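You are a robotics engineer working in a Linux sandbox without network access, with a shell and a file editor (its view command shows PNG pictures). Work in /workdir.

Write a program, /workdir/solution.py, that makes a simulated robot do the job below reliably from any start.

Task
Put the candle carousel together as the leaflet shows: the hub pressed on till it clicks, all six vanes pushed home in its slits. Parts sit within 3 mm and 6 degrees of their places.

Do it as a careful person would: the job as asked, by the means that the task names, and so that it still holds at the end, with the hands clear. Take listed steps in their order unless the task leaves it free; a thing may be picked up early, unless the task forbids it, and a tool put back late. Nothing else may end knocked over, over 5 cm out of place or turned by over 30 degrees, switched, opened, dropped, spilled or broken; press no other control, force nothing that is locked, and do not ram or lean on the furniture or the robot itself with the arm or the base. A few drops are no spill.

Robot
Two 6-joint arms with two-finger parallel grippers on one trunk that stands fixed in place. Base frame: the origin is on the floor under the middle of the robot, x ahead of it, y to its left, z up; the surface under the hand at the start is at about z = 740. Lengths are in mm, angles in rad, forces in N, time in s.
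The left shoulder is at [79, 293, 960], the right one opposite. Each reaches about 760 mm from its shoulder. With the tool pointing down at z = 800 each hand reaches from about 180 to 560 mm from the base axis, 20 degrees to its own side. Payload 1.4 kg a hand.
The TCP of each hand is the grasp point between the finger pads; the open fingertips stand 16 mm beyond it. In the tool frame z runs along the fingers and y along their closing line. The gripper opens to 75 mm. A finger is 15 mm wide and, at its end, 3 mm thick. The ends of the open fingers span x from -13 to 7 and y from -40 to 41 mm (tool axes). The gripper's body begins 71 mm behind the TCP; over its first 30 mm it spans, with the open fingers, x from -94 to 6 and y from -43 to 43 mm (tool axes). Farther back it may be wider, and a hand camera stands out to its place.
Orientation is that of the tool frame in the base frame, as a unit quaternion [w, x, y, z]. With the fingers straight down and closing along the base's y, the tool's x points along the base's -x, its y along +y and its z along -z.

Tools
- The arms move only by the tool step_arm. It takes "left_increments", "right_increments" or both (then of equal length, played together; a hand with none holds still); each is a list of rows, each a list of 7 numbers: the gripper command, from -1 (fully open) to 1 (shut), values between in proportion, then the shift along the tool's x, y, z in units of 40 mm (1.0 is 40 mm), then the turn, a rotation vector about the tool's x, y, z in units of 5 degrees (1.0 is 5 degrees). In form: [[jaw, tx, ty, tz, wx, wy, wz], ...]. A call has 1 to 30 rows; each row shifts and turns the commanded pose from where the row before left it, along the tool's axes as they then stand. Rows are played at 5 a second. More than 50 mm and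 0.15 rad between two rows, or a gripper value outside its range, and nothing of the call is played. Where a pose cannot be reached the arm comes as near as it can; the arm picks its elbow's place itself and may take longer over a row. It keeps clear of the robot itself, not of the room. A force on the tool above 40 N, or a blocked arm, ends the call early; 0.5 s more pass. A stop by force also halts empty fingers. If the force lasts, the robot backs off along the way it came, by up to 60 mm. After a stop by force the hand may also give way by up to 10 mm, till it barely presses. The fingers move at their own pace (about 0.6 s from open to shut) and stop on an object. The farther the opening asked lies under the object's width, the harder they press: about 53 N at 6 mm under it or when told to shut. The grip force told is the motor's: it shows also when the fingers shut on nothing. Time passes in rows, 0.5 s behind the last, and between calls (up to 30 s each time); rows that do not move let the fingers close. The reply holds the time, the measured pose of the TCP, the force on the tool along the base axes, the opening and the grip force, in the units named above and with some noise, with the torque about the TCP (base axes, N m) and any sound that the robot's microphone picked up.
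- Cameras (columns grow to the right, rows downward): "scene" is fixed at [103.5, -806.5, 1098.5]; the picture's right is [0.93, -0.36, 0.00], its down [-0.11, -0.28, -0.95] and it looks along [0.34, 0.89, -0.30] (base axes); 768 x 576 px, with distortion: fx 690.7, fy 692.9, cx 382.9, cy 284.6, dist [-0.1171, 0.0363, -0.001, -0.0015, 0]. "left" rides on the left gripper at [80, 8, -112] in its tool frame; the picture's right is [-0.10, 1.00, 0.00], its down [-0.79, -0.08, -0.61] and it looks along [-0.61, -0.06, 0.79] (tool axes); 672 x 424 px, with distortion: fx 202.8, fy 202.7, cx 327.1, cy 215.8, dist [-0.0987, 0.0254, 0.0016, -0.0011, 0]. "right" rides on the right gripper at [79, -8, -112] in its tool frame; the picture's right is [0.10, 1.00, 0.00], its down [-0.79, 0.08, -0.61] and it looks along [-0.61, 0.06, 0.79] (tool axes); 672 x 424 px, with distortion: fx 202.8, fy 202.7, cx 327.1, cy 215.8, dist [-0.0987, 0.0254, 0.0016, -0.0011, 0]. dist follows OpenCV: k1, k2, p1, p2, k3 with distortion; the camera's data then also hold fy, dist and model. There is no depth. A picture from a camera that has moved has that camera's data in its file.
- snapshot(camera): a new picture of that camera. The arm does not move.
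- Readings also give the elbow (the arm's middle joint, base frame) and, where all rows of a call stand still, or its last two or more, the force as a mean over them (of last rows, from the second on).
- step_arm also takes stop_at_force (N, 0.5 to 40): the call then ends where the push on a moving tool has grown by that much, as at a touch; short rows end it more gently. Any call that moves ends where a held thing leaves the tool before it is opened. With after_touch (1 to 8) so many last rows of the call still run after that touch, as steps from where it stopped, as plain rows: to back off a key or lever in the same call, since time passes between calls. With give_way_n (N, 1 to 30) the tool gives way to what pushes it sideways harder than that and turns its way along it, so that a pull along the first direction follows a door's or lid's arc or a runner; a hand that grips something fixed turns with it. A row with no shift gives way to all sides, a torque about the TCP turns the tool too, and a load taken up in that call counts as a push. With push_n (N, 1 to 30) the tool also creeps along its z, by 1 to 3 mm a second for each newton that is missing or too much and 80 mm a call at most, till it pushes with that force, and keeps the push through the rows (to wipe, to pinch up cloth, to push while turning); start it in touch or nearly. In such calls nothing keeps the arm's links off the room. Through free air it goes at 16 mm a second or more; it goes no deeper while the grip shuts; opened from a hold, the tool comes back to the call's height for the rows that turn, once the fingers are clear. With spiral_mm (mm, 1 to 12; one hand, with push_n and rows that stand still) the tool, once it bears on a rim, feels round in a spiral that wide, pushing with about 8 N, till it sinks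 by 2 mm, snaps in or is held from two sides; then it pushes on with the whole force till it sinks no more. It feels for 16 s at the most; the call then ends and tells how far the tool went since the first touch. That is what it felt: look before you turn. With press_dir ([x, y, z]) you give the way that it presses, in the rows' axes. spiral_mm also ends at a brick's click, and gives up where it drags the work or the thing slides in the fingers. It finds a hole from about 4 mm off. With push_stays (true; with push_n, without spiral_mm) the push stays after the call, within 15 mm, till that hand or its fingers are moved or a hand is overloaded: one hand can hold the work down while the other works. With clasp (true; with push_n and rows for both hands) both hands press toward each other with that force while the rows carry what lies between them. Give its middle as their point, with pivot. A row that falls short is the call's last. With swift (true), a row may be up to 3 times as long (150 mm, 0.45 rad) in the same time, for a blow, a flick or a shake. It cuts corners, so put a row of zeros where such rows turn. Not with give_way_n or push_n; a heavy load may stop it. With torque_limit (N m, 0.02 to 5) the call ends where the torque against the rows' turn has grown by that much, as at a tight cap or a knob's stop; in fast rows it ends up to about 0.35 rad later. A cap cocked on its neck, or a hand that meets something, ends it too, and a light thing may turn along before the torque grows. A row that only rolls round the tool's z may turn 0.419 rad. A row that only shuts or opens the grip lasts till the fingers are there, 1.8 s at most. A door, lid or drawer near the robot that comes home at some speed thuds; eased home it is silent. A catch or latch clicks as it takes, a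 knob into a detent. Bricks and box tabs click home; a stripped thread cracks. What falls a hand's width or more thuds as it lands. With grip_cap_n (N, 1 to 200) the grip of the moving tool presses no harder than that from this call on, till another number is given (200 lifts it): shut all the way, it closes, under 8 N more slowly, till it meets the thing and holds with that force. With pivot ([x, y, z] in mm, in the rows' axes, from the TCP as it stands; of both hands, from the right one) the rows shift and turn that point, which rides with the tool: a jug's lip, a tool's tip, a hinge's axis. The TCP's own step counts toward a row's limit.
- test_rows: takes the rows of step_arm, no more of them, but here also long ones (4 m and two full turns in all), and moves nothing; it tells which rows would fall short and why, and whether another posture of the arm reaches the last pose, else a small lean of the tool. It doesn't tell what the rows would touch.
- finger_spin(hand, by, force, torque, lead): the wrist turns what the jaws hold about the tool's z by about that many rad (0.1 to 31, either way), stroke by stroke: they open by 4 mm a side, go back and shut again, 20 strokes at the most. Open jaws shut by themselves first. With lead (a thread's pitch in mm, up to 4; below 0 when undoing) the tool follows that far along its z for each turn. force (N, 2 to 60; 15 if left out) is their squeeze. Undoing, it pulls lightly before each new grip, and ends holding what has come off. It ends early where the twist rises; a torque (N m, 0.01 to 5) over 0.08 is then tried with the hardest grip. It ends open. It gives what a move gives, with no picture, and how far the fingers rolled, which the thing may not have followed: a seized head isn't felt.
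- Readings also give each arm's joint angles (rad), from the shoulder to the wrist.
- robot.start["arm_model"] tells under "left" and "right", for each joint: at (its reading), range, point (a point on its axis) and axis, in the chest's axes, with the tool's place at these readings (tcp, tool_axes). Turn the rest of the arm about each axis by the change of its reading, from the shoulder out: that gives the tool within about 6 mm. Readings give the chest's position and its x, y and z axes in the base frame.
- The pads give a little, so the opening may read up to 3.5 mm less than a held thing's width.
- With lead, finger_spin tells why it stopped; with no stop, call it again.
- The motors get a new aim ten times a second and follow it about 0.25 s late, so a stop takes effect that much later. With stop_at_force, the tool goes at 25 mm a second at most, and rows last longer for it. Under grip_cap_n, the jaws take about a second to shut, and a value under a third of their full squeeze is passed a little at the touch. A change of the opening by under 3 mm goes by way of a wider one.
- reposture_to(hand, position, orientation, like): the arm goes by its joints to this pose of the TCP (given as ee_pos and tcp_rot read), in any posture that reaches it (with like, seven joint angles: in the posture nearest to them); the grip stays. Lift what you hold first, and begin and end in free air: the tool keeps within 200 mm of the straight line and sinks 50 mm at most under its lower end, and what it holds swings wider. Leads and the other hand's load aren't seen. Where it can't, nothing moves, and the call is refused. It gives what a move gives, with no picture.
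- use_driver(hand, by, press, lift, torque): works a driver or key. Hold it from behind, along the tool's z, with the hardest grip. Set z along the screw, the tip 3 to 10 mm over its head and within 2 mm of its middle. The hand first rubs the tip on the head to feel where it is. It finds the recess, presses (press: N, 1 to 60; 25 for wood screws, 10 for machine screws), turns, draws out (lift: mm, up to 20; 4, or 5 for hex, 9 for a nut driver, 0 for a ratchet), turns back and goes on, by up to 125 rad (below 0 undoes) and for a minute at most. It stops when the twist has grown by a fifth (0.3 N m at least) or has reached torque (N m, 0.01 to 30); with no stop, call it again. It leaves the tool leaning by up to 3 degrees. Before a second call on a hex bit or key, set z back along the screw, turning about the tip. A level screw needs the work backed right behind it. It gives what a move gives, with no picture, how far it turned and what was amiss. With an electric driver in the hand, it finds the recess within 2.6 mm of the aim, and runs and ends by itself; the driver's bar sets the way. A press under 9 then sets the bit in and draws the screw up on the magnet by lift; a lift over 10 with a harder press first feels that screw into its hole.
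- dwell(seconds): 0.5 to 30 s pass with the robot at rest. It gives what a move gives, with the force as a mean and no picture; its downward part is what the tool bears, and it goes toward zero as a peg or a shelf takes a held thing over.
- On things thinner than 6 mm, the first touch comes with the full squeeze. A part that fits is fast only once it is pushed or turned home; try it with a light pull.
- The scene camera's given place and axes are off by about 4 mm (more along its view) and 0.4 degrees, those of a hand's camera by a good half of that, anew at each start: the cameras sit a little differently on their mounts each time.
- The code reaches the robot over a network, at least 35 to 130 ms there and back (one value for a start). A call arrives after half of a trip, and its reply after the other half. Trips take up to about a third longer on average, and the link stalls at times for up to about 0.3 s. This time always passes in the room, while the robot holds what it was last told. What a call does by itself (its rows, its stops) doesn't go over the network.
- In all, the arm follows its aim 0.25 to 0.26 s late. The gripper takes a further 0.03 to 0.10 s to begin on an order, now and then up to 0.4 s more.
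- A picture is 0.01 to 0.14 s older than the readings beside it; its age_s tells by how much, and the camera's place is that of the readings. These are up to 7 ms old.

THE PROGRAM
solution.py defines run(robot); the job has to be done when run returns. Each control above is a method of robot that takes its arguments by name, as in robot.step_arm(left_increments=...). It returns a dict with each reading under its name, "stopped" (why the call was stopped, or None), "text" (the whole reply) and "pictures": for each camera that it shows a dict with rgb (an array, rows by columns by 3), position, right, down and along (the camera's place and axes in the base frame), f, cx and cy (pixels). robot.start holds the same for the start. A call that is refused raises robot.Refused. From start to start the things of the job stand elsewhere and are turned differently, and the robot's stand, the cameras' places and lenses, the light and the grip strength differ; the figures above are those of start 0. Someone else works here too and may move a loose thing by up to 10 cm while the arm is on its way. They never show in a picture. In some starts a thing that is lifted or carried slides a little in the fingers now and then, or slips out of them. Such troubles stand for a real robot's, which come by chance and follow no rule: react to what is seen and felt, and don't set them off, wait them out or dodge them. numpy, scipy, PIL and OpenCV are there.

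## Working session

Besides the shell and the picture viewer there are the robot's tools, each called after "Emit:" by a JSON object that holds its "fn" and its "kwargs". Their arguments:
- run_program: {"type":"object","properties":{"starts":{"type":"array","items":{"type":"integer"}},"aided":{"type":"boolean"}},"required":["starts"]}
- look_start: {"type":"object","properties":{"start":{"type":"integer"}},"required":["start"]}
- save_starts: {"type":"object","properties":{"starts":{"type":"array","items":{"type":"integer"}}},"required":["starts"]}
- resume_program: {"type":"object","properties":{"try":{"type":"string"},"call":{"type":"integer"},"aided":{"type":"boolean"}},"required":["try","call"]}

Start 0 reads:
time_s: 0.0
left_ee_pos: [348.8, 183.9, 962.6]
left_tcp_rot: [0.0, 0.003, 1.0, -0.003]
left_contact_force: [-0.6, 0.4, 0.0]
left_wrist_torque: [0.02, -0.01, -0.01]
left_opening: 75.3
left_grip_force: 0.3
left_joint angles: [0.333, 0.307, 0.0, 1.539, 1.293, 1.564, 0.328]
left_elbow: [153.5, 267.1, 1208.7]
right_ee_pos: [315.8, -108.8, 962.9]
right_tcp_rot: [0.001, -0.002, 1.0, 0.003]
right_contact_force: [-0.4, 0.3, -0.5]
right_wrist_torque: [0.01, -0.01, -0.01]
right_opening: 74.7
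right_grip_force: 0.1
right_joint angles: [0.565, 0.318, 0.0, 1.524, 1.295, 1.566, 0.562]
right_elbow: [146.1, -243.0, 1211.1]
chest position: [0.2, -0.1, 960.1]
chest axes: [[1.0, 0.0, 0.0], [0.0, 1.0, 0.0], [0.0, 0.0, 1.0]]
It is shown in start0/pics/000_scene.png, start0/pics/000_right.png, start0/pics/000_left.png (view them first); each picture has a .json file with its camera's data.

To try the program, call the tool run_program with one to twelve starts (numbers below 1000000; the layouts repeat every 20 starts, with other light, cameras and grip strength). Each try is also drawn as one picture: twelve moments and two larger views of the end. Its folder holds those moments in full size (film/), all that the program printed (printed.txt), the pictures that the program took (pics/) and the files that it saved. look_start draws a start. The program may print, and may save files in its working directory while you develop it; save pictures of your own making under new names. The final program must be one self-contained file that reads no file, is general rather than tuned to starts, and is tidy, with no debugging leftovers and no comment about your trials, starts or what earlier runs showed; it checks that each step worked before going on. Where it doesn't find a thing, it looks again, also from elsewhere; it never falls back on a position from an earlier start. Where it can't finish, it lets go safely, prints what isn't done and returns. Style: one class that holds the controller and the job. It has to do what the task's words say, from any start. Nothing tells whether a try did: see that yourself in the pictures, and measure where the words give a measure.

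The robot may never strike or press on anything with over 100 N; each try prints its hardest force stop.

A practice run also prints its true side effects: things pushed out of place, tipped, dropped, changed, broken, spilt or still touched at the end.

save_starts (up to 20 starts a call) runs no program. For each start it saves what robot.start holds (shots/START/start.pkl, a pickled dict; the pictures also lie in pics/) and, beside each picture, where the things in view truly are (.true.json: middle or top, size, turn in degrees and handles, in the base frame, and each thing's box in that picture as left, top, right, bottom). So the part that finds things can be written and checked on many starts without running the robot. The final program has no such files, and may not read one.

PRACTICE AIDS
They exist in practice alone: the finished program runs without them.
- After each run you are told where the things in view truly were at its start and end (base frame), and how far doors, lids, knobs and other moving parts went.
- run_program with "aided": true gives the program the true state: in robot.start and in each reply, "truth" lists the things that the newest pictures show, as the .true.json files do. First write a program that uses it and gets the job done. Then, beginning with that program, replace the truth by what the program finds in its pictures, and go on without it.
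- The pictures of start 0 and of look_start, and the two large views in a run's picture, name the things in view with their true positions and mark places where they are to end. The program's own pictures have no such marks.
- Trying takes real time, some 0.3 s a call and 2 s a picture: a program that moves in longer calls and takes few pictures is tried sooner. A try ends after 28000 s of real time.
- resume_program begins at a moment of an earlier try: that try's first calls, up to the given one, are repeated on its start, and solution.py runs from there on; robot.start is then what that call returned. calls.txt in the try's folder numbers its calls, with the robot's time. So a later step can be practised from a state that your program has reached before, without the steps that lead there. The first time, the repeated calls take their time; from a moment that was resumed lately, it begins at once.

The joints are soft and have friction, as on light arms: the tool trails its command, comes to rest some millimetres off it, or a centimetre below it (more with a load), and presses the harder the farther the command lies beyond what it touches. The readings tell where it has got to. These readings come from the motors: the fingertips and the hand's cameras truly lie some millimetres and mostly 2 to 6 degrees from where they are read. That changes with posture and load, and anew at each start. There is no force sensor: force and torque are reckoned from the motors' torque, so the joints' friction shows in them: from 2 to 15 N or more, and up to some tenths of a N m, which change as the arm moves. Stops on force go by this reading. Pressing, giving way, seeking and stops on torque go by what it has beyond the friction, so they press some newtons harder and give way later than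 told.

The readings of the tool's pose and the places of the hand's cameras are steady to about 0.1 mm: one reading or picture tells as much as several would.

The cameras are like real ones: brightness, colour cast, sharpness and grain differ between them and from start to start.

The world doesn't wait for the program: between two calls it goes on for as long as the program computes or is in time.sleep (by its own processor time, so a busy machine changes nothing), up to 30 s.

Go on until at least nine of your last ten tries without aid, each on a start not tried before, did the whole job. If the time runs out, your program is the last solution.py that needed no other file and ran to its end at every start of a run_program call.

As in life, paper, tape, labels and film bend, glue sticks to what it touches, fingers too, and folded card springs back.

```bash
cd /workdir; ls -laR . | head -50; for f in start0/pics/*.json; do echo $f; cat $f; echo; done; nproc; free -g; python3 -c "import cv2,scipy,numpy;print(cv2.__version__,scipy.__version__,numpy.__version__)"; pip list 2>/dev/null
```

```text
.:
total 16
drwxr-xr-x  4 agent agent 4096 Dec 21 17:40 .
drwxr-xr-x 22 root  root  4096 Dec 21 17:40 ..
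drwxr-xr-x  2 agent agent 4096 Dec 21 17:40 pics
drwxr-xr-x  3 agent agent 4096 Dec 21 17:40 start0

./pics:
total 8
drwxr-xr-x 2 agent agent 4096 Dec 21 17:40 .
drwxr-xr-x 4 agent agent 4096 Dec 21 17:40 ..

./start0:
total 12
drwxr-xr-x 3 agent agent 4096 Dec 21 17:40 .
drwxr-xr-x 4 agent agent 4096 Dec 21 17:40 ..
drwxr-xr-x 2 agent agent 4096 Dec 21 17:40 pics

./start0/pics:
total 1252
drwxr-xr-x 2 agent agent   4096 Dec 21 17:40 .
drwxr-xr-x 3 agent agent   4096 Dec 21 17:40 ..
-rw-r--r-- 1 agent agent    275 Jan  1  1970 000_left.json
-rw-r--r-- 1 agent agent 345135 Jan  1  1970 000_left.png
-rw-r--r-- 1 agent agent    274 Jan  1  1970 000_right.json
-rw-r--r-- 1 agent agent 367924 Jan  1  1970 000_right.png
-rw-r--r-- 1 agent agent    275 Jan  1  1970 000_scene.json
-rw-r--r-- 1 agent agent 543769 Jan  1  1970 000_scene.png
start0/pics/000_left.json
{"position": [269.2, 193.7, 1073.8], "right": [0.0999, 0.995, -0.006], "down": [0.7867, -0.0752, 0.6127], "along": [0.6092, -0.0659, -0.7902], "f": 202.8, "cx": 327.1, "cy": 215.8, "fy": 202.7, "dist": [-0.0987, 0.0254, 0.0016, -0.0011, 0], "model": "radial", "age_s": 0.014}
start0/pics/000_right.json
{"position": [236.2, -118.0, 1075.0], "right": [-0.1035, 0.9946, 0.0082], "down": [0.7857, 0.0767, 0.6138], "along": [0.6099, 0.07, -0.7894], "f": 202.8, "cx": 327.1, "cy": 215.8, "fy": 202.7, "dist": [-0.0987, 0.0254, 0.0016, -0.0011, 0], "model": "radial", "age_s": 0.048}
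start0/pics/000_scene.json
{"position": [103.5, -806.5, 1098.5], "right": [0.934, -0.3573, 0.0], "down": [-0.1089, -0.2845, -0.9525], "along": [0.3403, 0.8896, -0.3047], "f": 690.7, "cx": 382.9, "cy": 284.6, "fy": 692.9, "dist": [-0.1171, 0.0363, -0.001, -0.0015, 0], "model": "radial", "age_s": 0.099}
2
               total        used        free      shared  buff/cache   available
Mem:               3           0           3           0           0           3
Swap:              0           0           0
4.12.0 1.16.1 2.3.5
```

View /workdir/start0/pics/000_scene.png

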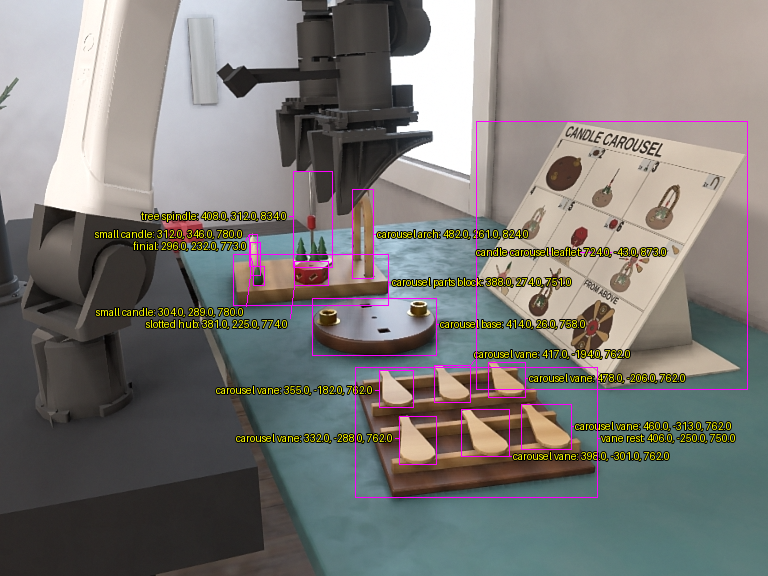

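View /workdir/start0/pics/000_right.png

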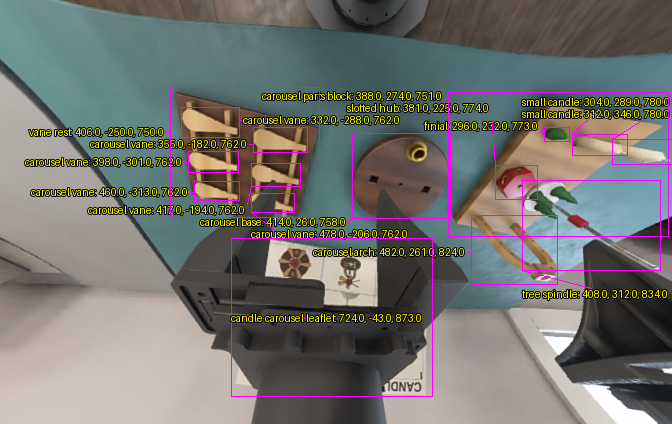

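View /workdir/start0/pics/000_left.png

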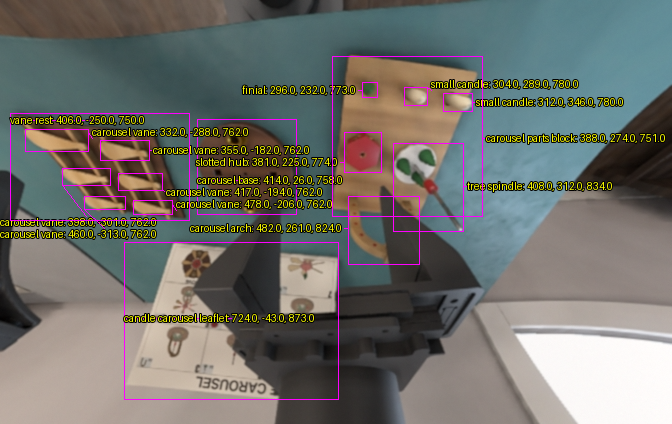

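Emit:
{"fn": "save_starts", "kwargs": {"starts": [0,1,2,3,4,5,6,7,8,9,10,11,12,13,14,15,16,17,18,19]}}

```text
shots/0: start.pkl, pics/000_scene.true.json, pics/000_right.true.json, pics/000_left.true.json
shots/1: start.pkl, pics/000_scene.true.json, pics/000_right.true.json, pics/000_left.true.json
shots/2: start.pkl, pics/000_scene.true.json, pics/000_right.true.json, pics/000_left.true.json
shots/3: start.pkl, pics/000_scene.true.json, pics/000_right.true.json, pics/000_left.true.json
shots/4: start.pkl, pics/000_scene.true.json, pics/000_right.true.json, pics/000_left.true.json
shots/5: start.pkl, pics/000_scene.true.json, pics/000_right.true.json, pics/000_left.true.json
shots/6: start.pkl, pics/000_scene.true.json, pics/000_right.true.json, pics/000_left.true.json
shots/7: start.pkl, pics/000_scene.true.json, pics/000_right.true.json, pics/000_left.true.json
shots/8: start.pkl, pics/000_scene.true.json, pics/000_right.true.json, pics/000_left.true.json
shots/9: start.pkl, pics/000_scene.true.json, pics/000_right.true.json, pics/000_left.true.json
shots/10: start.pkl, pics/000_scene.true.json, pics/000_right.true.json, pics/000_left.true.json
shots/11: start.pkl, pics/000_scene.true.json, pics/000_right.true.json, pics/000_left.true.json
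shots/12: start.pkl, pics/000_scene.true.json, pics/000_right.true.json, pics/000_left.true.json
shots/13: start.pkl, pics/000_scene.true.json, pics/000_right.true.json, pics/000_left.true.json
shots/14: start.pkl, pics/000_scene.true.json, pics/000_right.true.json, pics/000_left.true.json
shots/15: start.pkl, pics/000_scene.true.json, pics/000_right.true.json, pics/000_left.true.json
shots/16: start.pkl, pics/000_scene.true.json, pics/000_right.true.json, pics/000_left.true.json
shots/17: start.pkl, pics/000_scene.true.json, pics/000_right.true.json, pics/000_left.true.json
shots/18: start.pkl, pics/000_scene.true.json, pics/000_right.true.json, pics/000_left.true.json
shots/19: start.pkl, pics/000_scene.true.json, pics/000_right.true.json, pics/000_left.true.json
```

```bash
cd /workdir; ls -R shots/0; cat shots/0/pics/000_scene.true.json; echo; python3 -c "
import pickle
s=pickle.load(open('shots/0/start.pkl','rb'))
for k,v in s.items():
    if k=='pictures':
        for c,p in v.items(): print(c,{a:(b if a!='rgb' else b.shape) for a,b in p.items()})
    else: print(k,repr(v))
"
```

```text
shots/0:
pics
start.pkl

shots/0/pics:
000_left.json
000_left.png
000_left.true.json
000_right.json
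000_right.png
000_right.true.json
000_scene.json
000_scene.png
000_scene.true.json
{"time_s": 0.0, "things": [{"name": "carousel base", "centre": [414.0, 26.0, 758.0], "size": [170.0, 170.0, 36.0], "yaw": -96.0, "tilt": 0, "foot_top_z": [740.0, 776.0], "box": [312, 298, 436, 355]}, {"name": "tree spindle", "centre": [408.0, 312.0, 834.0], "size": [68.0, 68.0, 176.0], "yaw": -98.0, "tilt": 0, "foot_top_z": [746.0, 922.0], "box": [293, 171, 332, 267]}, {"name": "carousel arch", "centre": [482.0, 261.0, 824.0], "size": [116.0, 18.0, 148.0], "yaw": -98.0, "tilt": 0, "foot_top_z": [750.0, 898.0], "box": [352, 189, 373, 278]}, {"name": "finial", "centre": [296.0, 232.0, 773.0], "size": [17.0, 17.0, 38.0], "yaw": -98.0, "tilt": 0, "foot_top_z": [754.0, 792.0], "box": [253, 266, 264, 285]}, {"name": "small candle", "centre": [312.0, 346.0, 780.0], "size": [14.0, 14.0, 64.0], "yaw": -98.0, "tilt": 0, "foot_top_z": [748.0, 812.0], "box": [249, 234, 257, 266]}, {"name": "small candle", "centre": [304.0, 289.0, 780.0], "size": [14.0, 14.0, 64.0], "yaw": -98.0, "tilt": 0, "foot_top_z": [748.0, 812.0], "box": [250, 242, 260, 275]}, {"name": "carousel vane", "centre": [355.0, -182.0, 762.0], "size": [83.0, 32.0, 4.0], "yaw": -99.0, "tilt": 0, "foot_top_z": [760.0, 764.0], "box": [379, 370, 413, 407]}, {"name": "carousel vane", "centre": [332.0, -288.0, 762.0], "size": [83.0, 32.0, 4.0], "yaw": -102.0, "tilt": 0, "foot_top_z": [760.0, 764.0], "box": [399, 416, 436, 464]}, {"name": "carousel vane", "centre": [417.0, -194.0, 762.0], "size": [83.0, 32.0, 4.0], "yaw": -101.0, "tilt": 0, "foot_top_z": [760.0, 764.0], "box": [434, 365, 470, 402]}, {"name": "carousel vane", "centre": [398.0, -301.0, 762.0], "size": [83.0, 32.0, 4.0], "yaw": -98.0, "tilt": 0, "foot_top_z": [760.0, 764.0], "box":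 [461, 409, 509, 456]}, {"name": "carousel vane", "centre": [478.0, -206.0, 762.0], "size": [83.0, 32.0, 4.0], "yaw": -103.0, "tilt": 0, "foot_top_z": [760.0, 764.0], "box": [488, 362, 525, 397]}, {"name": "carousel vane", "centre": [460.0, -313.0, 762.0], "size": [83.0, 32.0, 4.0], "yaw": -100.0, "tilt": 0, "foot_top_z": [760.0, 764.0], "box": [521, 404, 571, 449]}, {"name": "slotted hub", "centre": [381.0, 225.0, 774.0], "size": [48.0, 55.0, 24.0], "yaw": -98.0, "tilt": 0, "foot_top_z": [762.0, 786.0], "box": [294, 261, 328, 285]}, {"name": "carousel parts block", "centre": [388.0, 274.0, 751.0], "size": [170.0, 240.0, 22.0], "yaw": -98.0, "tilt": 0, "foot_top_z": [740.0, 762.0], "box": [233, 254, 388, 305]}, {"name": "vane rest", "centre": [406.0, -250.0, 750.0], "size": [220.0, 190.0, 20.0], "yaw": -101.0, "tilt": 0, "foot_top_z": [740.0, 760.0], "box": [355, 367, 597, 497]}, {"name": "candle carousel leaflet", "centre": [724.0, -43.0, 873.0], "size": [420.0, 193.0, 265.0], "yaw": -98.0, "tilt": 0, "foot_top_z": [740.0, 1005.0], "box": [476, 121, 747, 389]}]}
stopped None
text 'time_s: 0.0\nleft_ee_pos: [348.8, 183.9, 962.6]\nleft_tcp_rot: [0.0, 0.003, 1.0, -0.003]\nleft_contact_force: [-0.6, 0.4, 0.0]\nleft_wrist_torque: [0.02, -0.01, -0.01]\nleft_opening: 75.3\nleft_grip_force: 0.3\nleft_joint angles: [0.333, 0.307, 0.0, 1.539, 1.293, 1.564, 0.328]\nleft_elbow: [153.5, 267.1, 1208.7]\nright_ee_pos: [315.8, -108.8, 962.9]\nright_tcp_rot: [0.001, -0.002, 1.0, 0.003]\nright_contact_force: [-0.4, 0.3, -0.5]\nright_wrist_torque: [0.01, -0.01, -0.01]\nright_opening: 74.7\nright_grip_force: 0.1\nright_joint angles: [0.565, 0.318, 0.0, 1.524, 1.295, 1.566, 0.562]\nright_elbow: [146.1, -243.0, 1211.1]\nchest position: [0.2, -0.1, 960.1]\nchest axes: [[1.0, 0.0, 0.0], [0.0,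 1.0, 0.0], [0.0, 0.0, 1.0]]'
time_s 0.0
left_ee_pos [348.8, 183.9, 962.6]
left_tcp_rot [0.0, 0.003, 1.0, -0.003]
left_contact_force [-0.6, 0.4, 0.0]
left_wrist_torque [0.02, -0.01, -0.01]
left_opening 75.3
left_grip_force 0.3
left_joint angles [0.333, 0.307, 0.0, 1.539, 1.293, 1.564, 0.328]
left_elbow [153.5, 267.1, 1208.7]
right_ee_pos [315.8, -108.8, 962.9]
right_tcp_rot [0.001, -0.002, 1.0, 0.003]
right_contact_force [-0.4, 0.3, -0.5]
right_wrist_torque [0.01, -0.01, -0.01]
right_opening 74.7
right_grip_force 0.1
right_joint angles [0.565, 0.318, 0.0, 1.524, 1.295, 1.566, 0.562]
right_elbow [146.1, -243.0, 1211.1]
chest position [0.2, -0.1, 960.1]
chest axes [[1.0, 0.0, 0.0], [0.0, 1.0, 0.0], [0.0, 0.0, 1.0]]
scene {'position': array([ 103.5, -806.5, 1098.5]), 'right': array([ 0.934 , -0.3573,  0.    ]), 'down': array([-0.1089, -0.2845, -0.9525]), 'along': array([ 0.3403,  0.8896, -0.3047]), 'f': 690.7, 'cx': 382.9, 'cy': 284.6, 'fy': 692.9, 'dist': array([-0.1171,  0.0363, -0.001 , -0.0015,  0.    ]), 'model': 'radial', 'age_s': 0.099, 'rgb': (576, 768, 3)}
right {'position': array([ 236.2, -118. , 1075. ]), 'right': array([-0.1035,  0.9946,  0.0082]), 'down': array([0.7857, 0.0767, 0.6138]), 'along': array([ 0.6099,  0.07  , -0.7894]), 'f': 202.8, 'cx': 327.1, 'cy': 215.8, 'fy': 202.7, 'dist': array([-0.0987,  0.0254,  0.0016, -0.0011,  0.    ]), 'model': 'radial', 'age_s': 0.048, 'rgb': (424, 672, 3)}
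left {'position': array([ 269.2,  193.7, 1073.8]), 'right': array([ 0.0999,  0.995 , -0.006 ]), 'down': array([ 0.7867, -0.0752,  0.6127]), 'along': array([ 0.6092, -0.0659, -0.7902]), 'f': 202.8, 'cx': 327.1, 'cy': 215.8, 'fy': 202.7, 'dist': array([-0.0987,  0.0254,  0.0016, -0.0011,  0.    ]), 'model': 'radial', 'age_s': 0.014, 'rgb': (424, 672, 3)}
arm_model {'left': {'at': [0.33283, 0.30718, 0.0, 1.53886, 1.29294, 1.56364, 0.3283], 'range': [[-2.58309, 3.01942], [-1.53589, 2.05949], [0.0, 0.0], [0.03491, 3.05433], [-1.53589, 1.53589], [0.03491, 3.10669], [-2.05949, 2.05949]], 'point': [[60.0, 300.0, -40.9], [78.9, 293.4, 0.0], [78.9, 293.4, 0.0], [154.3, 267.4, 251.6], [392.6, 185.0, 242.8], [430.1, 172.0, 168.9], [392.8, 184.7, 133.5]], 'axis': [[0.0, 0.0, -1.0], [0.3268, 0.9451, 0.0], [0.0, 0.0, 0.0], [0.3268, 0.9451, 0.0], [0.3268, 0.9451, 0.0], [0.9451, -0.3268, 0.0027], [-0.0002, 0.0077, 1.0]], 'slides': [False, False, False, False, False, False, False], 'tcp': [348.8, 183.9, 2.5], 'tool_axes': [[-1.0, 0.0046, -0.0003], [0.0046, 1.0, -0.0076], [0.0002, -0.0077, -1.0]]}, 'right': {'at': [0.56549, 0.31748, 0.0, 1.5235, 1.29556, 1.56573, 0.56165], 'range': [[-2.58309, 3.01942], [-1.53589, 2.05949], [0.0, 0.0], [0.03491, 3.05433], [-1.53589, 1.53589], [0.03491, 3.10669], [-2.05949, 2.05949]], 'point': [[60.0, -300.0, -40.9], [76.9, -289.3, 0.0], [76.9, -289.3, 0.0], [146.5, -245.1, 250.8], [359.3, -110.0, 243.3], [393.0, -88.7, 169.5], [359.7, -109.6, 134.0]], 'axis': [[0.0, 0.0, 1.0], [-0.5358, 0.8443, 0.0], [0.0, 0.0, 0.0], [-0.5358, 0.8443, 0.0], [-0.5358, 0.8443, 0.0], [-0.8443, -0.5358, -0.0051], [0.0016, 0.007, -1.0]], 'slides': [False, False, False, False, False, False, False], 'tcp': [315.9, -108.8, 2.9], 'tool_axes': [[-1.0, -0.0038, -0.0016], [-0.0038, 1.0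, 0.007], [0.0016, 0.007, -1.0]]}}
```

```bash
cd /workdir; mkdir -p v; python3 -c "
import cv2
im=cv2.imread('shots/0/pics/000_scene.png')
cv2.imwrite('v/leaf.png',cv2.resize(im[110:400,465:760],None,fx=4,fy=4,interpolation=cv2.INTER_CUBIC))
cv2.imwrite('v/parts.png',cv2.resize(im[160:370,220:450],None,fx=5,fy=5,interpolation=cv2.INTER_CUBIC))
cv2.imwrite('v/vanes.png',cv2.resize(im[350:510,345:610],None,fx=4,fy=4,interpolation=cv2.INTER_CUBIC))
import numpy as np
ims=[cv2.resize(cv2.imread(f'shots/{i}/pics/000_scene.png'),None,fx=.5,fy=.5,interpolation=cv2.INTER_AREA) for i in range(20)]
cv2.imwrite('v/all.png',np.vstack([np.hstack(ims[i*4:i*4+4]) for i in range(5)]))
"
```

```text
(no output)
```

View /workdir/v/leaf.png

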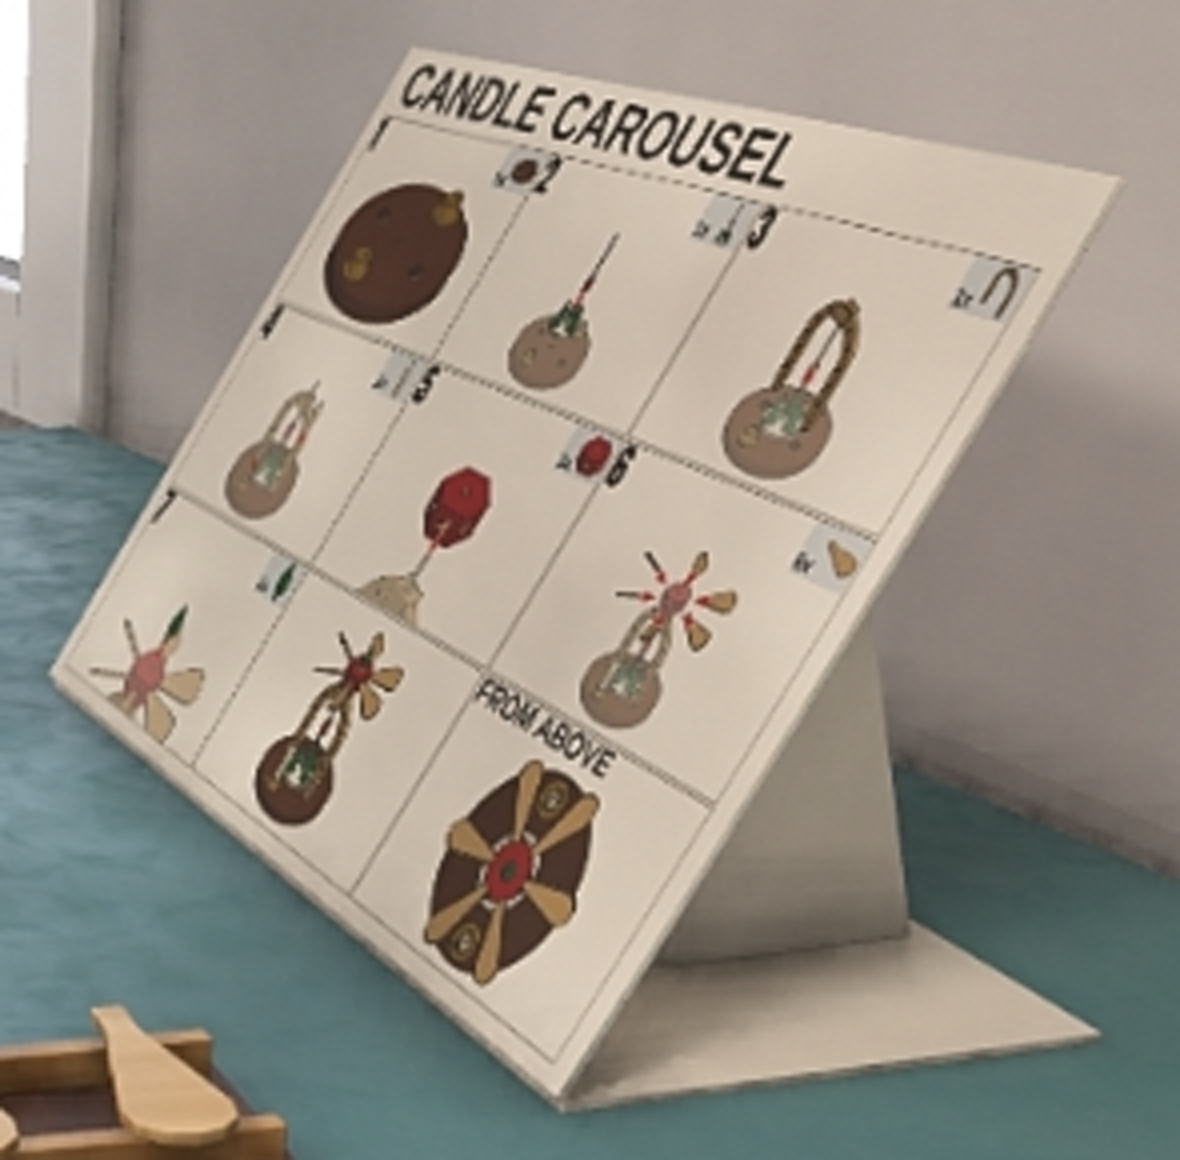

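View /workdir/v/parts.png

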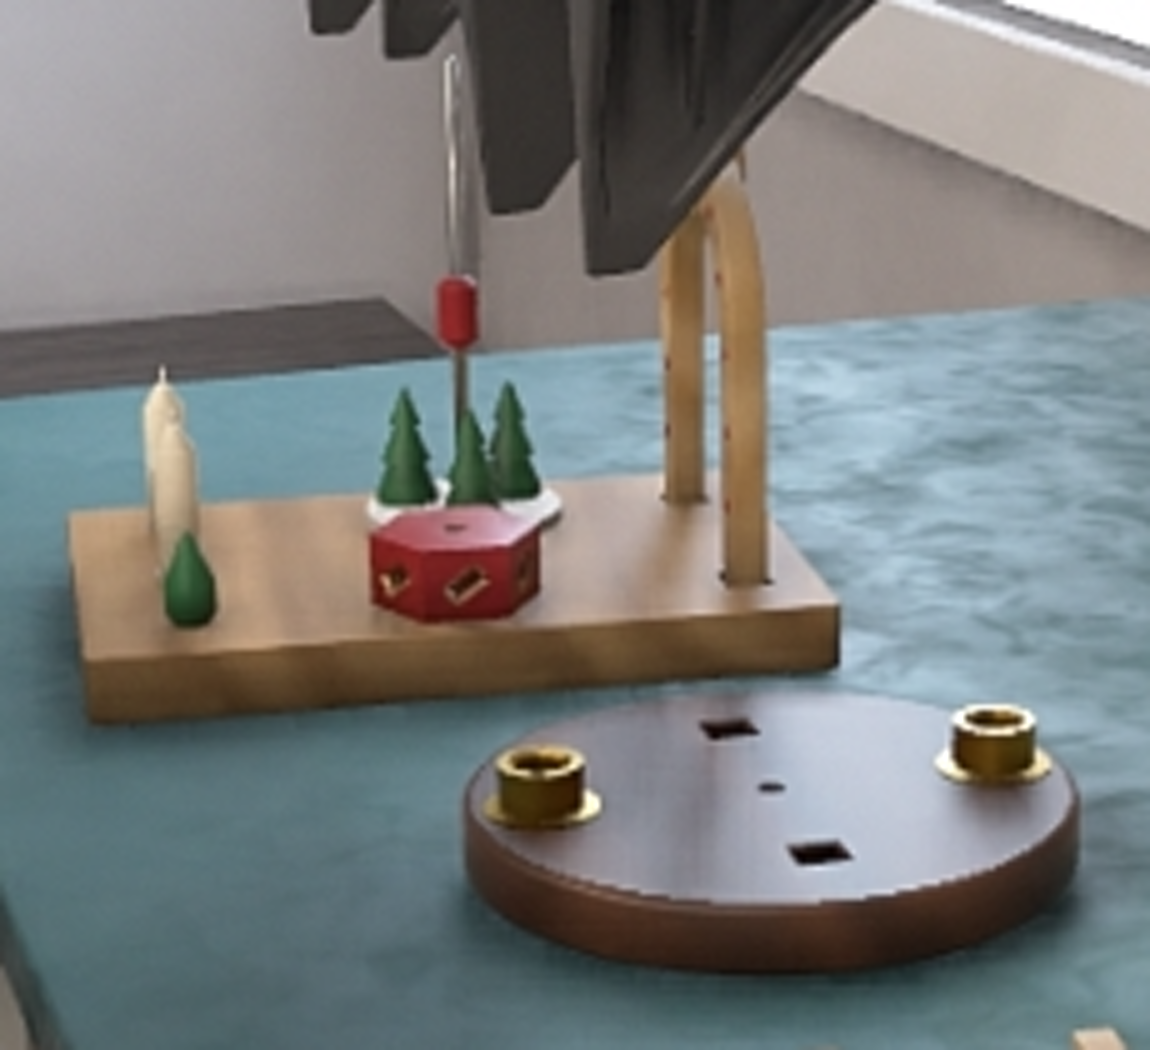

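View /workdir/v/vanes.png

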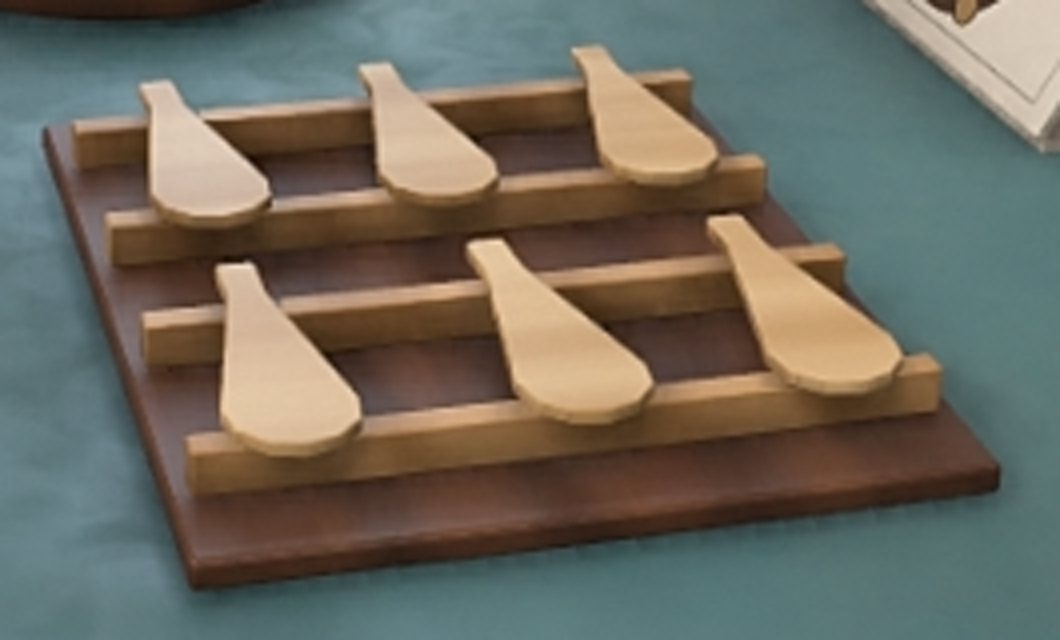

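View /workdir/v/all.png

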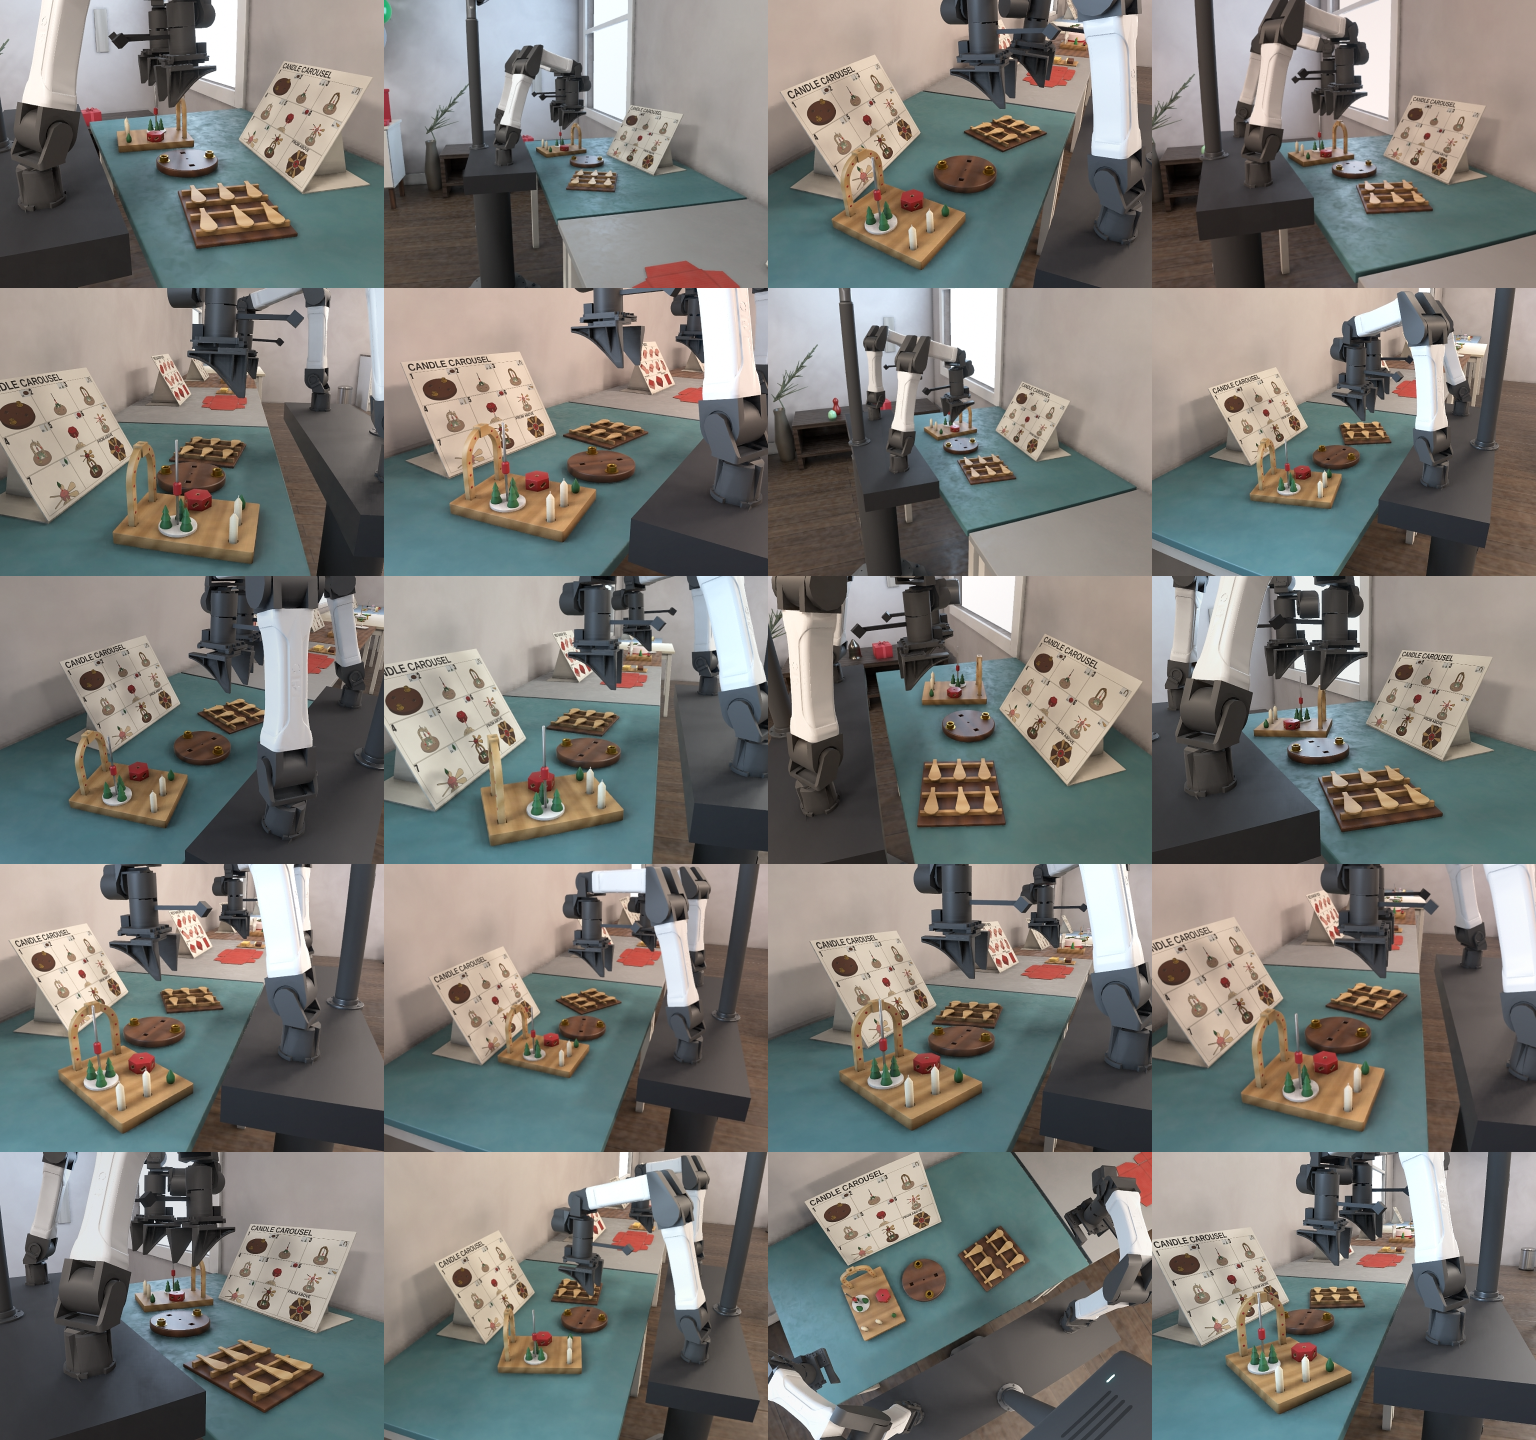

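```bash
cd /workdir; python3 -c "
import json,pickle,numpy as np
for i in range(20):
    T={}
    for c in ['scene','left','right']:
        for t in json.load(open(f'shots/{i}/pics/000_{c}.true.json'))['things']:
            T[(t['name'],tuple(t['centre']))]=t
    s=pickle.load(open(f'shots/{i}/start.pkl','rb'))
    print('---',i,s['left_ee_pos'],s['right_ee_pos'],s['chest position'],'scene',s['pictures']['scene']['position'],s['pictures']['scene']['f'],s['pictures']['left']['f'],s['pictures']['right']['f'],s['pictures']['left']['rgb'].shape)
    print('; '.join(f\"{t['name'].split()[-1]} {[int(x) for x in t['centre']]} {int(t['yaw'])}\" for t in T.values()))
    if i<3 or i==18: print('   ',{t['name']:t['size'] for t in T.values()})
"
python3 -c "
import cv2
im=cv2.imread('shots/5/pics/000_scene.png')
cv2.imwrite('v/leaf.png',cv2.resize(im[110:400,0:320],None,fx=4,fy=4,interpolation=cv2.INTER_CUBIC))
im=cv2.imread('shots/12/pics/000_scene.png')
cv2.imwrite('v/parts.png',cv2.resize(im[260:550,100:400],None,fx=4,fy=4,interpolation=cv2.INTER_CUBIC))
"
```

```text
--- 0 [348.8, 183.9, 962.6] [315.8, -108.8, 962.9] [0.2, -0.1, 960.1] scene [ 103.5 -806.5 1098.5] 690.7 202.8 202.8 (424, 672, 3)
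base [414, 26, 758] -96; spindle [408, 312, 834] -98; arch [482, 261, 824] -98; finial [296, 232, 773] -98; candle [312, 346, 780] -98; candle [304, 289, 780] -98; vane [355, -182, 762] -99; vane [332, -288, 762] -102; vane [417, -194, 762] -101; vane [398, -301, 762] -98; vane [478, -206, 762] -103; vane [460, -313, 762] -100; hub [381, 225, 774] -98; block [388, 274, 751] -98; rest [406, -250, 750] -101; leaflet [724, -43, 873] -98
    {'carousel base': [170.0, 170.0, 36.0], 'tree spindle': [68.0, 68.0, 176.0], 'carousel arch': [116.0, 18.0, 148.0], 'finial': [17.0, 17.0, 38.0], 'small candle': [14.0, 14.0, 64.0], 'carousel vane': [83.0, 32.0, 4.0], 'slotted hub': [48.0, 55.0, 24.0], 'carousel parts block': [170.0, 240.0, 22.0], 'vane rest': [220.0, 190.0, 20.0], 'candle carousel leaflet': [420.0, 193.0, 265.0]}
--- 1 [315.4, 107.7, 962.6] [322.0, -91.5, 962.6] [0.0, -0.1, 959.9] scene [   39.1 -1558.5  1202.3] 690.7 202.8 202.8 (424, 672, 3)
base [466, 33, 758] -108; spindle [393, 345, 834] -77; arch [480, 324, 824] -77; finial [317, 231, 773] -77; candle [291, 343, 780] -77; candle [304, 287, 780] -77; vane [385, -170, 762] -111; vane [341, -269, 762] -114; vane [442, -194, 762] -113; vane [403, -294, 762] -110; vane [500, -218, 762] -115; vane [461, -318, 762] -112; hub [398, 254, 774] -77; rest [421, -246, 750] -113; block [387, 303, 751] -77
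    {'carousel base': [170.0, 170.0, 36.0], 'tree spindle': [68.0, 68.0, 176.0], 'carousel arch': [116.0, 18.0, 148.0], 'finial': [17.0, 17.0, 38.0], 'small candle': [14.0, 14.0, 64.0], 'carousel vane': [83.0, 32.0, 4.0], 'slotted hub': [48.0, 55.0, 24.0], 'vane rest': [220.0, 190.0, 20.0], 'carousel parts block': [170.0, 240.0, 22.0]}
--- 2 [295.2, 157.7, 1016.0] [266.5, -63.0, 1004.3] [0.0, -0.0, 960.0] scene [ 122.4  794.  1225.5] 676.4 202.8 202.8 (424, 672, 3)
base [429, 68, 758] -79; spindle [500, 349, 834] -96; arch [575, 301, 824] -96; finial [390, 265, 773] -96; candle [402, 380, 780] -96; candle [396, 323, 780] -96; vane [383, -172, 762] -115; vane [332, -267, 762] -118; vane [439, -200, 762] -117; vane [392, -297, 762] -114; vane [494, -229, 762] -119; vane [447, -326, 762] -116; hub [475, 261, 774] -96; block [481, 311, 751] -96; rest [413, -251, 750] -117
    {'carousel base': [170.0, 170.0, 36.0], 'tree spindle': [68.0, 68.0, 176.0], 'carousel arch': [116.0, 18.0, 148.0], 'finial': [17.0, 17.0, 38.0], 'small candle': [14.0, 14.0, 64.0], 'carousel vane': [83.0, 32.0, 4.0], 'slotted hub': [48.0, 55.0, 24.0], 'carousel parts block': [170.0, 240.0, 22.0], 'vane rest': [220.0, 190.0, 20.0]}
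--- 3 [348.6, 184.2, 962.7] [311.4, -118.3, 995.4] [-0.0, -0.0, 959.9] scene [  -18.2 -1106.6  1142.7] 690.7 202.8 202.8 (424, 672, 3)
base [449, 48, 758] -81; spindle [393, 324, 834] -80; arch [479, 299, 824] -80; finial [312, 212, 773] -80; candle [291, 325, 780] -80; candle [301, 269, 780] -80; vane [414, -162, 762] -102; vane [385, -266, 762] -105; vane [474, -177, 762] -104; vane [450, -282, 762] -101; vane [535, -193, 762] -106; vane [510, -298, 762] -103; hub [394, 233, 774] -80; block [385, 282, 751] -80; rest [460, -232, 750] -104
--- 4 [327.0, 223.2, 996.2] [284.5, -432.7, 961.6] [0.1, -0.1, 959.9] scene [ 324.1  851.2 1075.3] 675.1 202.8 202.8 (424, 672, 3)
base [442, 80, 758] -90; spindle [428, 332, 834] -96; arch [503, 285, 824] -96; finial [319, 248, 773] -96; candle [330, 362, 780] -96; candle [325, 306, 780] -96; vane [363, -82, 762] -98; vane [343, -188, 762] -101; vane [425, -92, 762] -100; vane [409, -199, 762] -97; vane [487, -103, 762] -102; vane [471, -209, 762] -99; hub [404, 244, 774] -96; block [409, 294, 751] -96; rest [416, -148, 750] -100
--- 5 [296.6, 153.4, 1025.5] [277.0, -438.7, 993.0] [-0.1, -0.0, 959.9] scene [  22.3  783.1 1084.8] 690.7 202.8 202.8 (424, 672, 3)
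base [398, 73, 758] -129; spindle [442, 361, 834] -79; arch [528, 337, 824] -79; finial [361, 249, 773] -79; candle [340, 363, 780] -79; candle [350, 306, 780] -79; vane [468, -126, 762] -97; vane [449, -232, 762] -100; vane [530, -136, 762] -99; vane [515, -243, 762] -96; vane [592, -145, 762] -101; vane [577, -252, 762] -98; hub [444, 270, 774] -79; block [434, 319, 751] -79; rest [521, -191, 750] -99
--- 6 [250.9, 473.3, 961.0] [313.6, -112.9, 962.9] [-0.1, 0.0, 960.0] scene [ -128.9 -1379.6  1398.4] 690.7 202.8 202.8 (424, 672, 3)
base [426, 52, 758] -85; spindle [464, 325, 834] -81; arch [549, 299, 824] -81; finial [380, 215, 773] -81; candle [362, 329, 780] -81; candle [371, 273, 780] -81; vane [382, -140, 762] -95; vane [367, -247, 762] -98; vane [444, -147, 762] -97; vane [433, -255, 762] -94; vane [506, -155, 762] -99; vane [496, -262, 762] -96; hub [463, 234, 774] -81; rest [437, -203, 750] -97; block [455, 284, 751] -81
--- 7 [300.8, 143.9, 962.4] [319.3, -99.2, 962.8] [0.1, 0.0, 959.9] scene [ -35.8 1077.2 1283.8] 690.7 202.8 202.8 (424, 672, 3)
base [445, 57, 758] -100; spindle [466, 341, 834] -76; arch [553, 322, 824] -76; finial [391, 225, 773] -76; candle [364, 337, 780] -76; candle [377, 282, 780] -76; vane [360, -199, 762] -58; vane [412, -294, 762] -61; vane [414, -168, 762] -60; vane [470, -260, 762] -57; vane [468, -136, 762] -62; vane [524, -228, 762] -59; hub [472, 250, 774] -76; rest [442, -216, 750] -60; block [461, 299, 751] -76
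--- 8 [261.7, 82.2, 1003.3] [311.5, -120.5, 987.9] [-0.2, 0.0, 960.1] scene [ -37.2  692.8 1239. ] 619.2 202.8 202.8 (424, 672, 3)
base [402, 20, 758] -102; spindle [434, 331, 834] -70; arch [522, 321, 824] -70; finial [371, 208, 773] -70; candle [333, 317, 780] -70; candle [352, 263, 780] -70; vane [391, -172, 762] -110; vane [348, -272, 762] -113; vane [449, -196, 762] -112; vane [410, -297, 762] -109; vane [507, -219, 762] -114; vane [468, -320, 762] -111; hub [450, 242, 774] -70; rest [428, -248, 750] -112; block [433, 289, 751] -70
--- 9 [315.3, 109.3, 962.8] [265.2, -458.7, 992.1] [0.0, -0.0, 960.1] scene [ 227.4  868.7 1097.6] 690.7 202.8 202.8 (424, 672, 3)
base [391, 34, 758] -100; spindle [404, 350, 834] -57; arch [493, 361, 824] -57; finial [372, 216, 773] -57; candle [309, 312, 780] -57; candle [340, 265, 780] -57; vane [407, -181, 762] -95; vane [391, -288, 762] -98; vane [469, -189, 762] -97; vane [457, -297, 762] -94; vane [531, -197, 762] -99; vane [519, -305, 762] -96; hub [441, 267, 774] -57; block [413, 309, 751] -57; rest [462, -245, 750] -97; leaflet [702, 166, 873] -93
--- 10 [348.7, 184.2, 962.9] [261.9, -81.5, 991.1] [0.0, -0.0, 960.1] scene [ 185.6 -756.4 1267.8] 615.2 202.8 202.8 (424, 672, 3)
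base [464, 46, 758] -80; spindle [517, 333, 834] -106; arch [583, 273, 824] -106; finial [395, 269, 773] -106; candle [426, 379, 780] -106; candle [410, 325, 780] -106; vane [306, -152, 762] -104; vane [275, -256, 762] -107; vane [367, -169, 762] -106; vane [340, -274, 762] -103; vane [427, -186, 762] -108; vane [400, -291, 762] -105; hub [478, 250, 774] -106; block [491, 299, 751] -106; rest [351, -223, 750] -106
--- 11 [300.6, 145.6, 962.5] [322.8, -83.9, 963.0] [0.1, -0.0, 959.9] scene [  16.1 -762.8 1059.9] 682.0 202.8 202.8 (424, 672, 3)
base [384, 45, 758] -92; spindle [454, 332, 834] -124; arch [498, 255, 824] -124; finial [318, 309, 773] -124; candle [382, 405, 780] -124; candle [350, 357, 780] -124; vane [326, -173, 762] -103; vane [295, -277, 762] -106; vane [386, -189, 762] -105; vane [360, -294, 762] -102; vane [446, -205, 762] -107; vane [420, -310, 762] -104; hub [392, 266, 774] -124; rest [371, -244, 750] -105; block [419, 308, 751] -124
--- 12 [339.6, 200.9, 962.6] [275.4, -445.8, 961.5] [-0.0, -0.0, 960.0] scene [  81.2  821.3 1113.1] 660.0 202.8 202.8 (424, 672, 3)
base [435, 67, 758] -94; spindle [423, 350, 834] -116; arch [477, 278, 824] -116; finial [292, 309, 773] -116; candle [343, 412, 780] -116; candle [317, 361, 780] -116; vane [353, -216, 762] -59; vane [404, -311, 762] -62; vane [408, -186, 762] -61; vane [462, -279, 762] -58; vane [463, -155, 762] -63; vane [517, -248, 762] -60; hub [370, 276, 774] -116; block [392, 321, 751] -116; rest [436, -235, 750] -61
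--- 13 [312.1, 143.3, 1023.7] [257.0, -468.4, 961.7] [0.1, -0.1, 960.1] scene [  82.  1088.7 1300.2] 690.7 202.8 202.8 (424, 672, 3)
base [432, 20, 758] -77; spindle [502, 273, 834] -92; arch [581, 231, 824] -92; finial [399, 182, 773] -92; candle [403, 296, 780] -92; candle [401, 239, 780] -92; vane [475, -169, 762] -123; vane [412, -257, 762] -126; vane [527, -205, 762] -125; vane [467, -295, 762] -122; vane [578, -241, 762] -127; vane [519, -331, 762] -124; hub [484, 184, 774] -92; block [486, 234, 751] -92; rest [495, -252, 750] -125
--- 14 [347.3, 183.2, 962.9] [277.5, -441.0, 961.5] [0.1, 0.1, 960.0] scene [ 103.4  812.3 1066.9] 690.7 202.8 202.8 (424, 672, 3)
base [435, 61, 758] -88; spindle [471, 337, 834] -111; arch [532, 271, 824] -111; finial [344, 284, 773] -111; candle [384, 391, 780] -111; candle [364, 338, 780] -111; vane [436, -133, 762] -78; vane [454, -240, 762] -81; vane [498, -122, 762] -80; vane [519, -227, 762] -77; vane [559, -110, 762] -82; vane [581, -216, 762] -79; hub [425, 258, 774] -111; block [443, 305, 751] -111; rest [508, -177, 750] -80
--- 15 [316.0, 107.6, 962.3] [314.9, -111.3, 962.8] [-0.1, 0.0, 960.0] scene [ 274.4  788.7 1155.3] 674.0 202.8 202.8 (424, 672, 3)
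base [428, 36, 758] -102; spindle [447, 294, 834] -98; arch [521, 244, 824] -98; finial [336, 213, 773] -98; candle [351, 327, 780] -98; candle [343, 271, 780] -98; vane [341, -150, 762] -107; vane [303, -251, 762] -110; vane [400, -170, 762] -109; vane [366, -273, 762] -106; vane [459, -191, 762] -111; vane [425, -294, 762] -108; hub [421, 207, 774] -98; rest [381, -224, 750] -109; block [427, 256, 751] -98
--- 16 [312.3, 121.4, 962.4] [320.6, -94.2, 962.8] [-0.1, -0.3, 959.9] scene [ -40.4 -730.3 1072.7] 671.4 202.8 202.8 (424, 672, 3)
base [394, 53, 758] -80; spindle [516, 322, 834] -101; arch [587, 268, 824] -101; finial [400, 248, 773] -101; candle [422, 361, 780] -101; candle [411, 305, 780] -101; vane [321, -211, 762] -79; vane [336, -318, 762] -82; vane [383, -202, 762] -81; vane [402, -308, 762] -78; vane [445, -192, 762] -83; vane [464, -299, 762] -80; hub [484, 237, 774] -101; rest [392, -257, 750] -81; block [494, 286, 751] -101
--- 17 [353.4, 178.8, 962.3] [257.5, -468.4, 995.9] [-0.0, 0.0, 960.1] scene [ 138.8 1071.6 1357.1] 690.7 202.8 202.8 (424, 672, 3)
base [430, 8, 758] -90; spindle [497, 301, 834] -73; arch [585, 286, 824] -73; finial [428, 181, 773] -73; candle [395, 291, 780] -73; candle [412, 237, 780] -73; vane [455, -184, 762] -81; vane [466, -291, 762] -84; vane [517, -176, 762] -83; vane [532, -283, 762] -80; vane [579, -168, 762] -85; vane [594, -275, 762] -82; hub [508, 211, 774] -73; block [494, 259, 751] -73; rest [524, -232, 750] -83
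--- 18 [255.9, 473.7, 962.0] [265.4, -452.4, 990.0] [-0.2, -0.1, 960.0] scene [ 127.8  101.5 1825.3] 578.4 202.8 202.8 (424, 672, 3)
base [471, 61, 758] -97; spindle [502, 315, 834] -92; arch [581, 272, 824] -92; finial [399, 223, 773] -92; candle [403, 338, 780] -92; candle [401, 281, 780] -92; vane [353, -177, 762] -81; vane [364, -285, 762] -84; vane [415, -170, 762] -83; vane [431, -277, 762] -80; vane [477, -162, 762] -85; vane [493, -269, 762] -82; hub [484, 225, 774] -92; block [486, 275, 751] -92; rest [422, -226, 750] -83
    {'carousel base': [170.0, 170.0, 36.0], 'tree spindle': [68.0, 68.0, 176.0], 'carousel arch': [116.0, 18.0, 148.0], 'finial': [17.0, 17.0, 38.0], 'small candle': [14.0, 14.0, 64.0], 'carousel vane': [83.0, 32.0, 4.0], 'slotted hub': [48.0, 55.0, 24.0], 'carousel parts block': [170.0, 240.0, 22.0], 'vane rest': [220.0, 190.0, 20.0]}
--- 19 [314.4, 109.9, 962.9] [257.9, -88.8, 1002.1] [0.0, 0.1, 959.9] scene [  91.9  853.7 1090.3] 659.1 202.8 202.8 (424, 672, 3)
base [446, 19, 758] -81; spindle [414, 322, 834] -124; arch [458, 245, 824] -124; finial [278, 299, 773] -124; candle [342, 395, 780] -124; candle [310, 347, 780] -124; vane [361, -227, 762] -67; vane [399, -329, 762] -70; vane [420, -205, 762] -69; vane [461, -304, 762] -66; vane [478, -182, 762] -71; vane [519, -282, 762] -68; hub [351, 256, 774] -124; block [379, 298, 751] -124; rest [440, -257, 750] -69; leaflet [709, 23, 873] -97
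```

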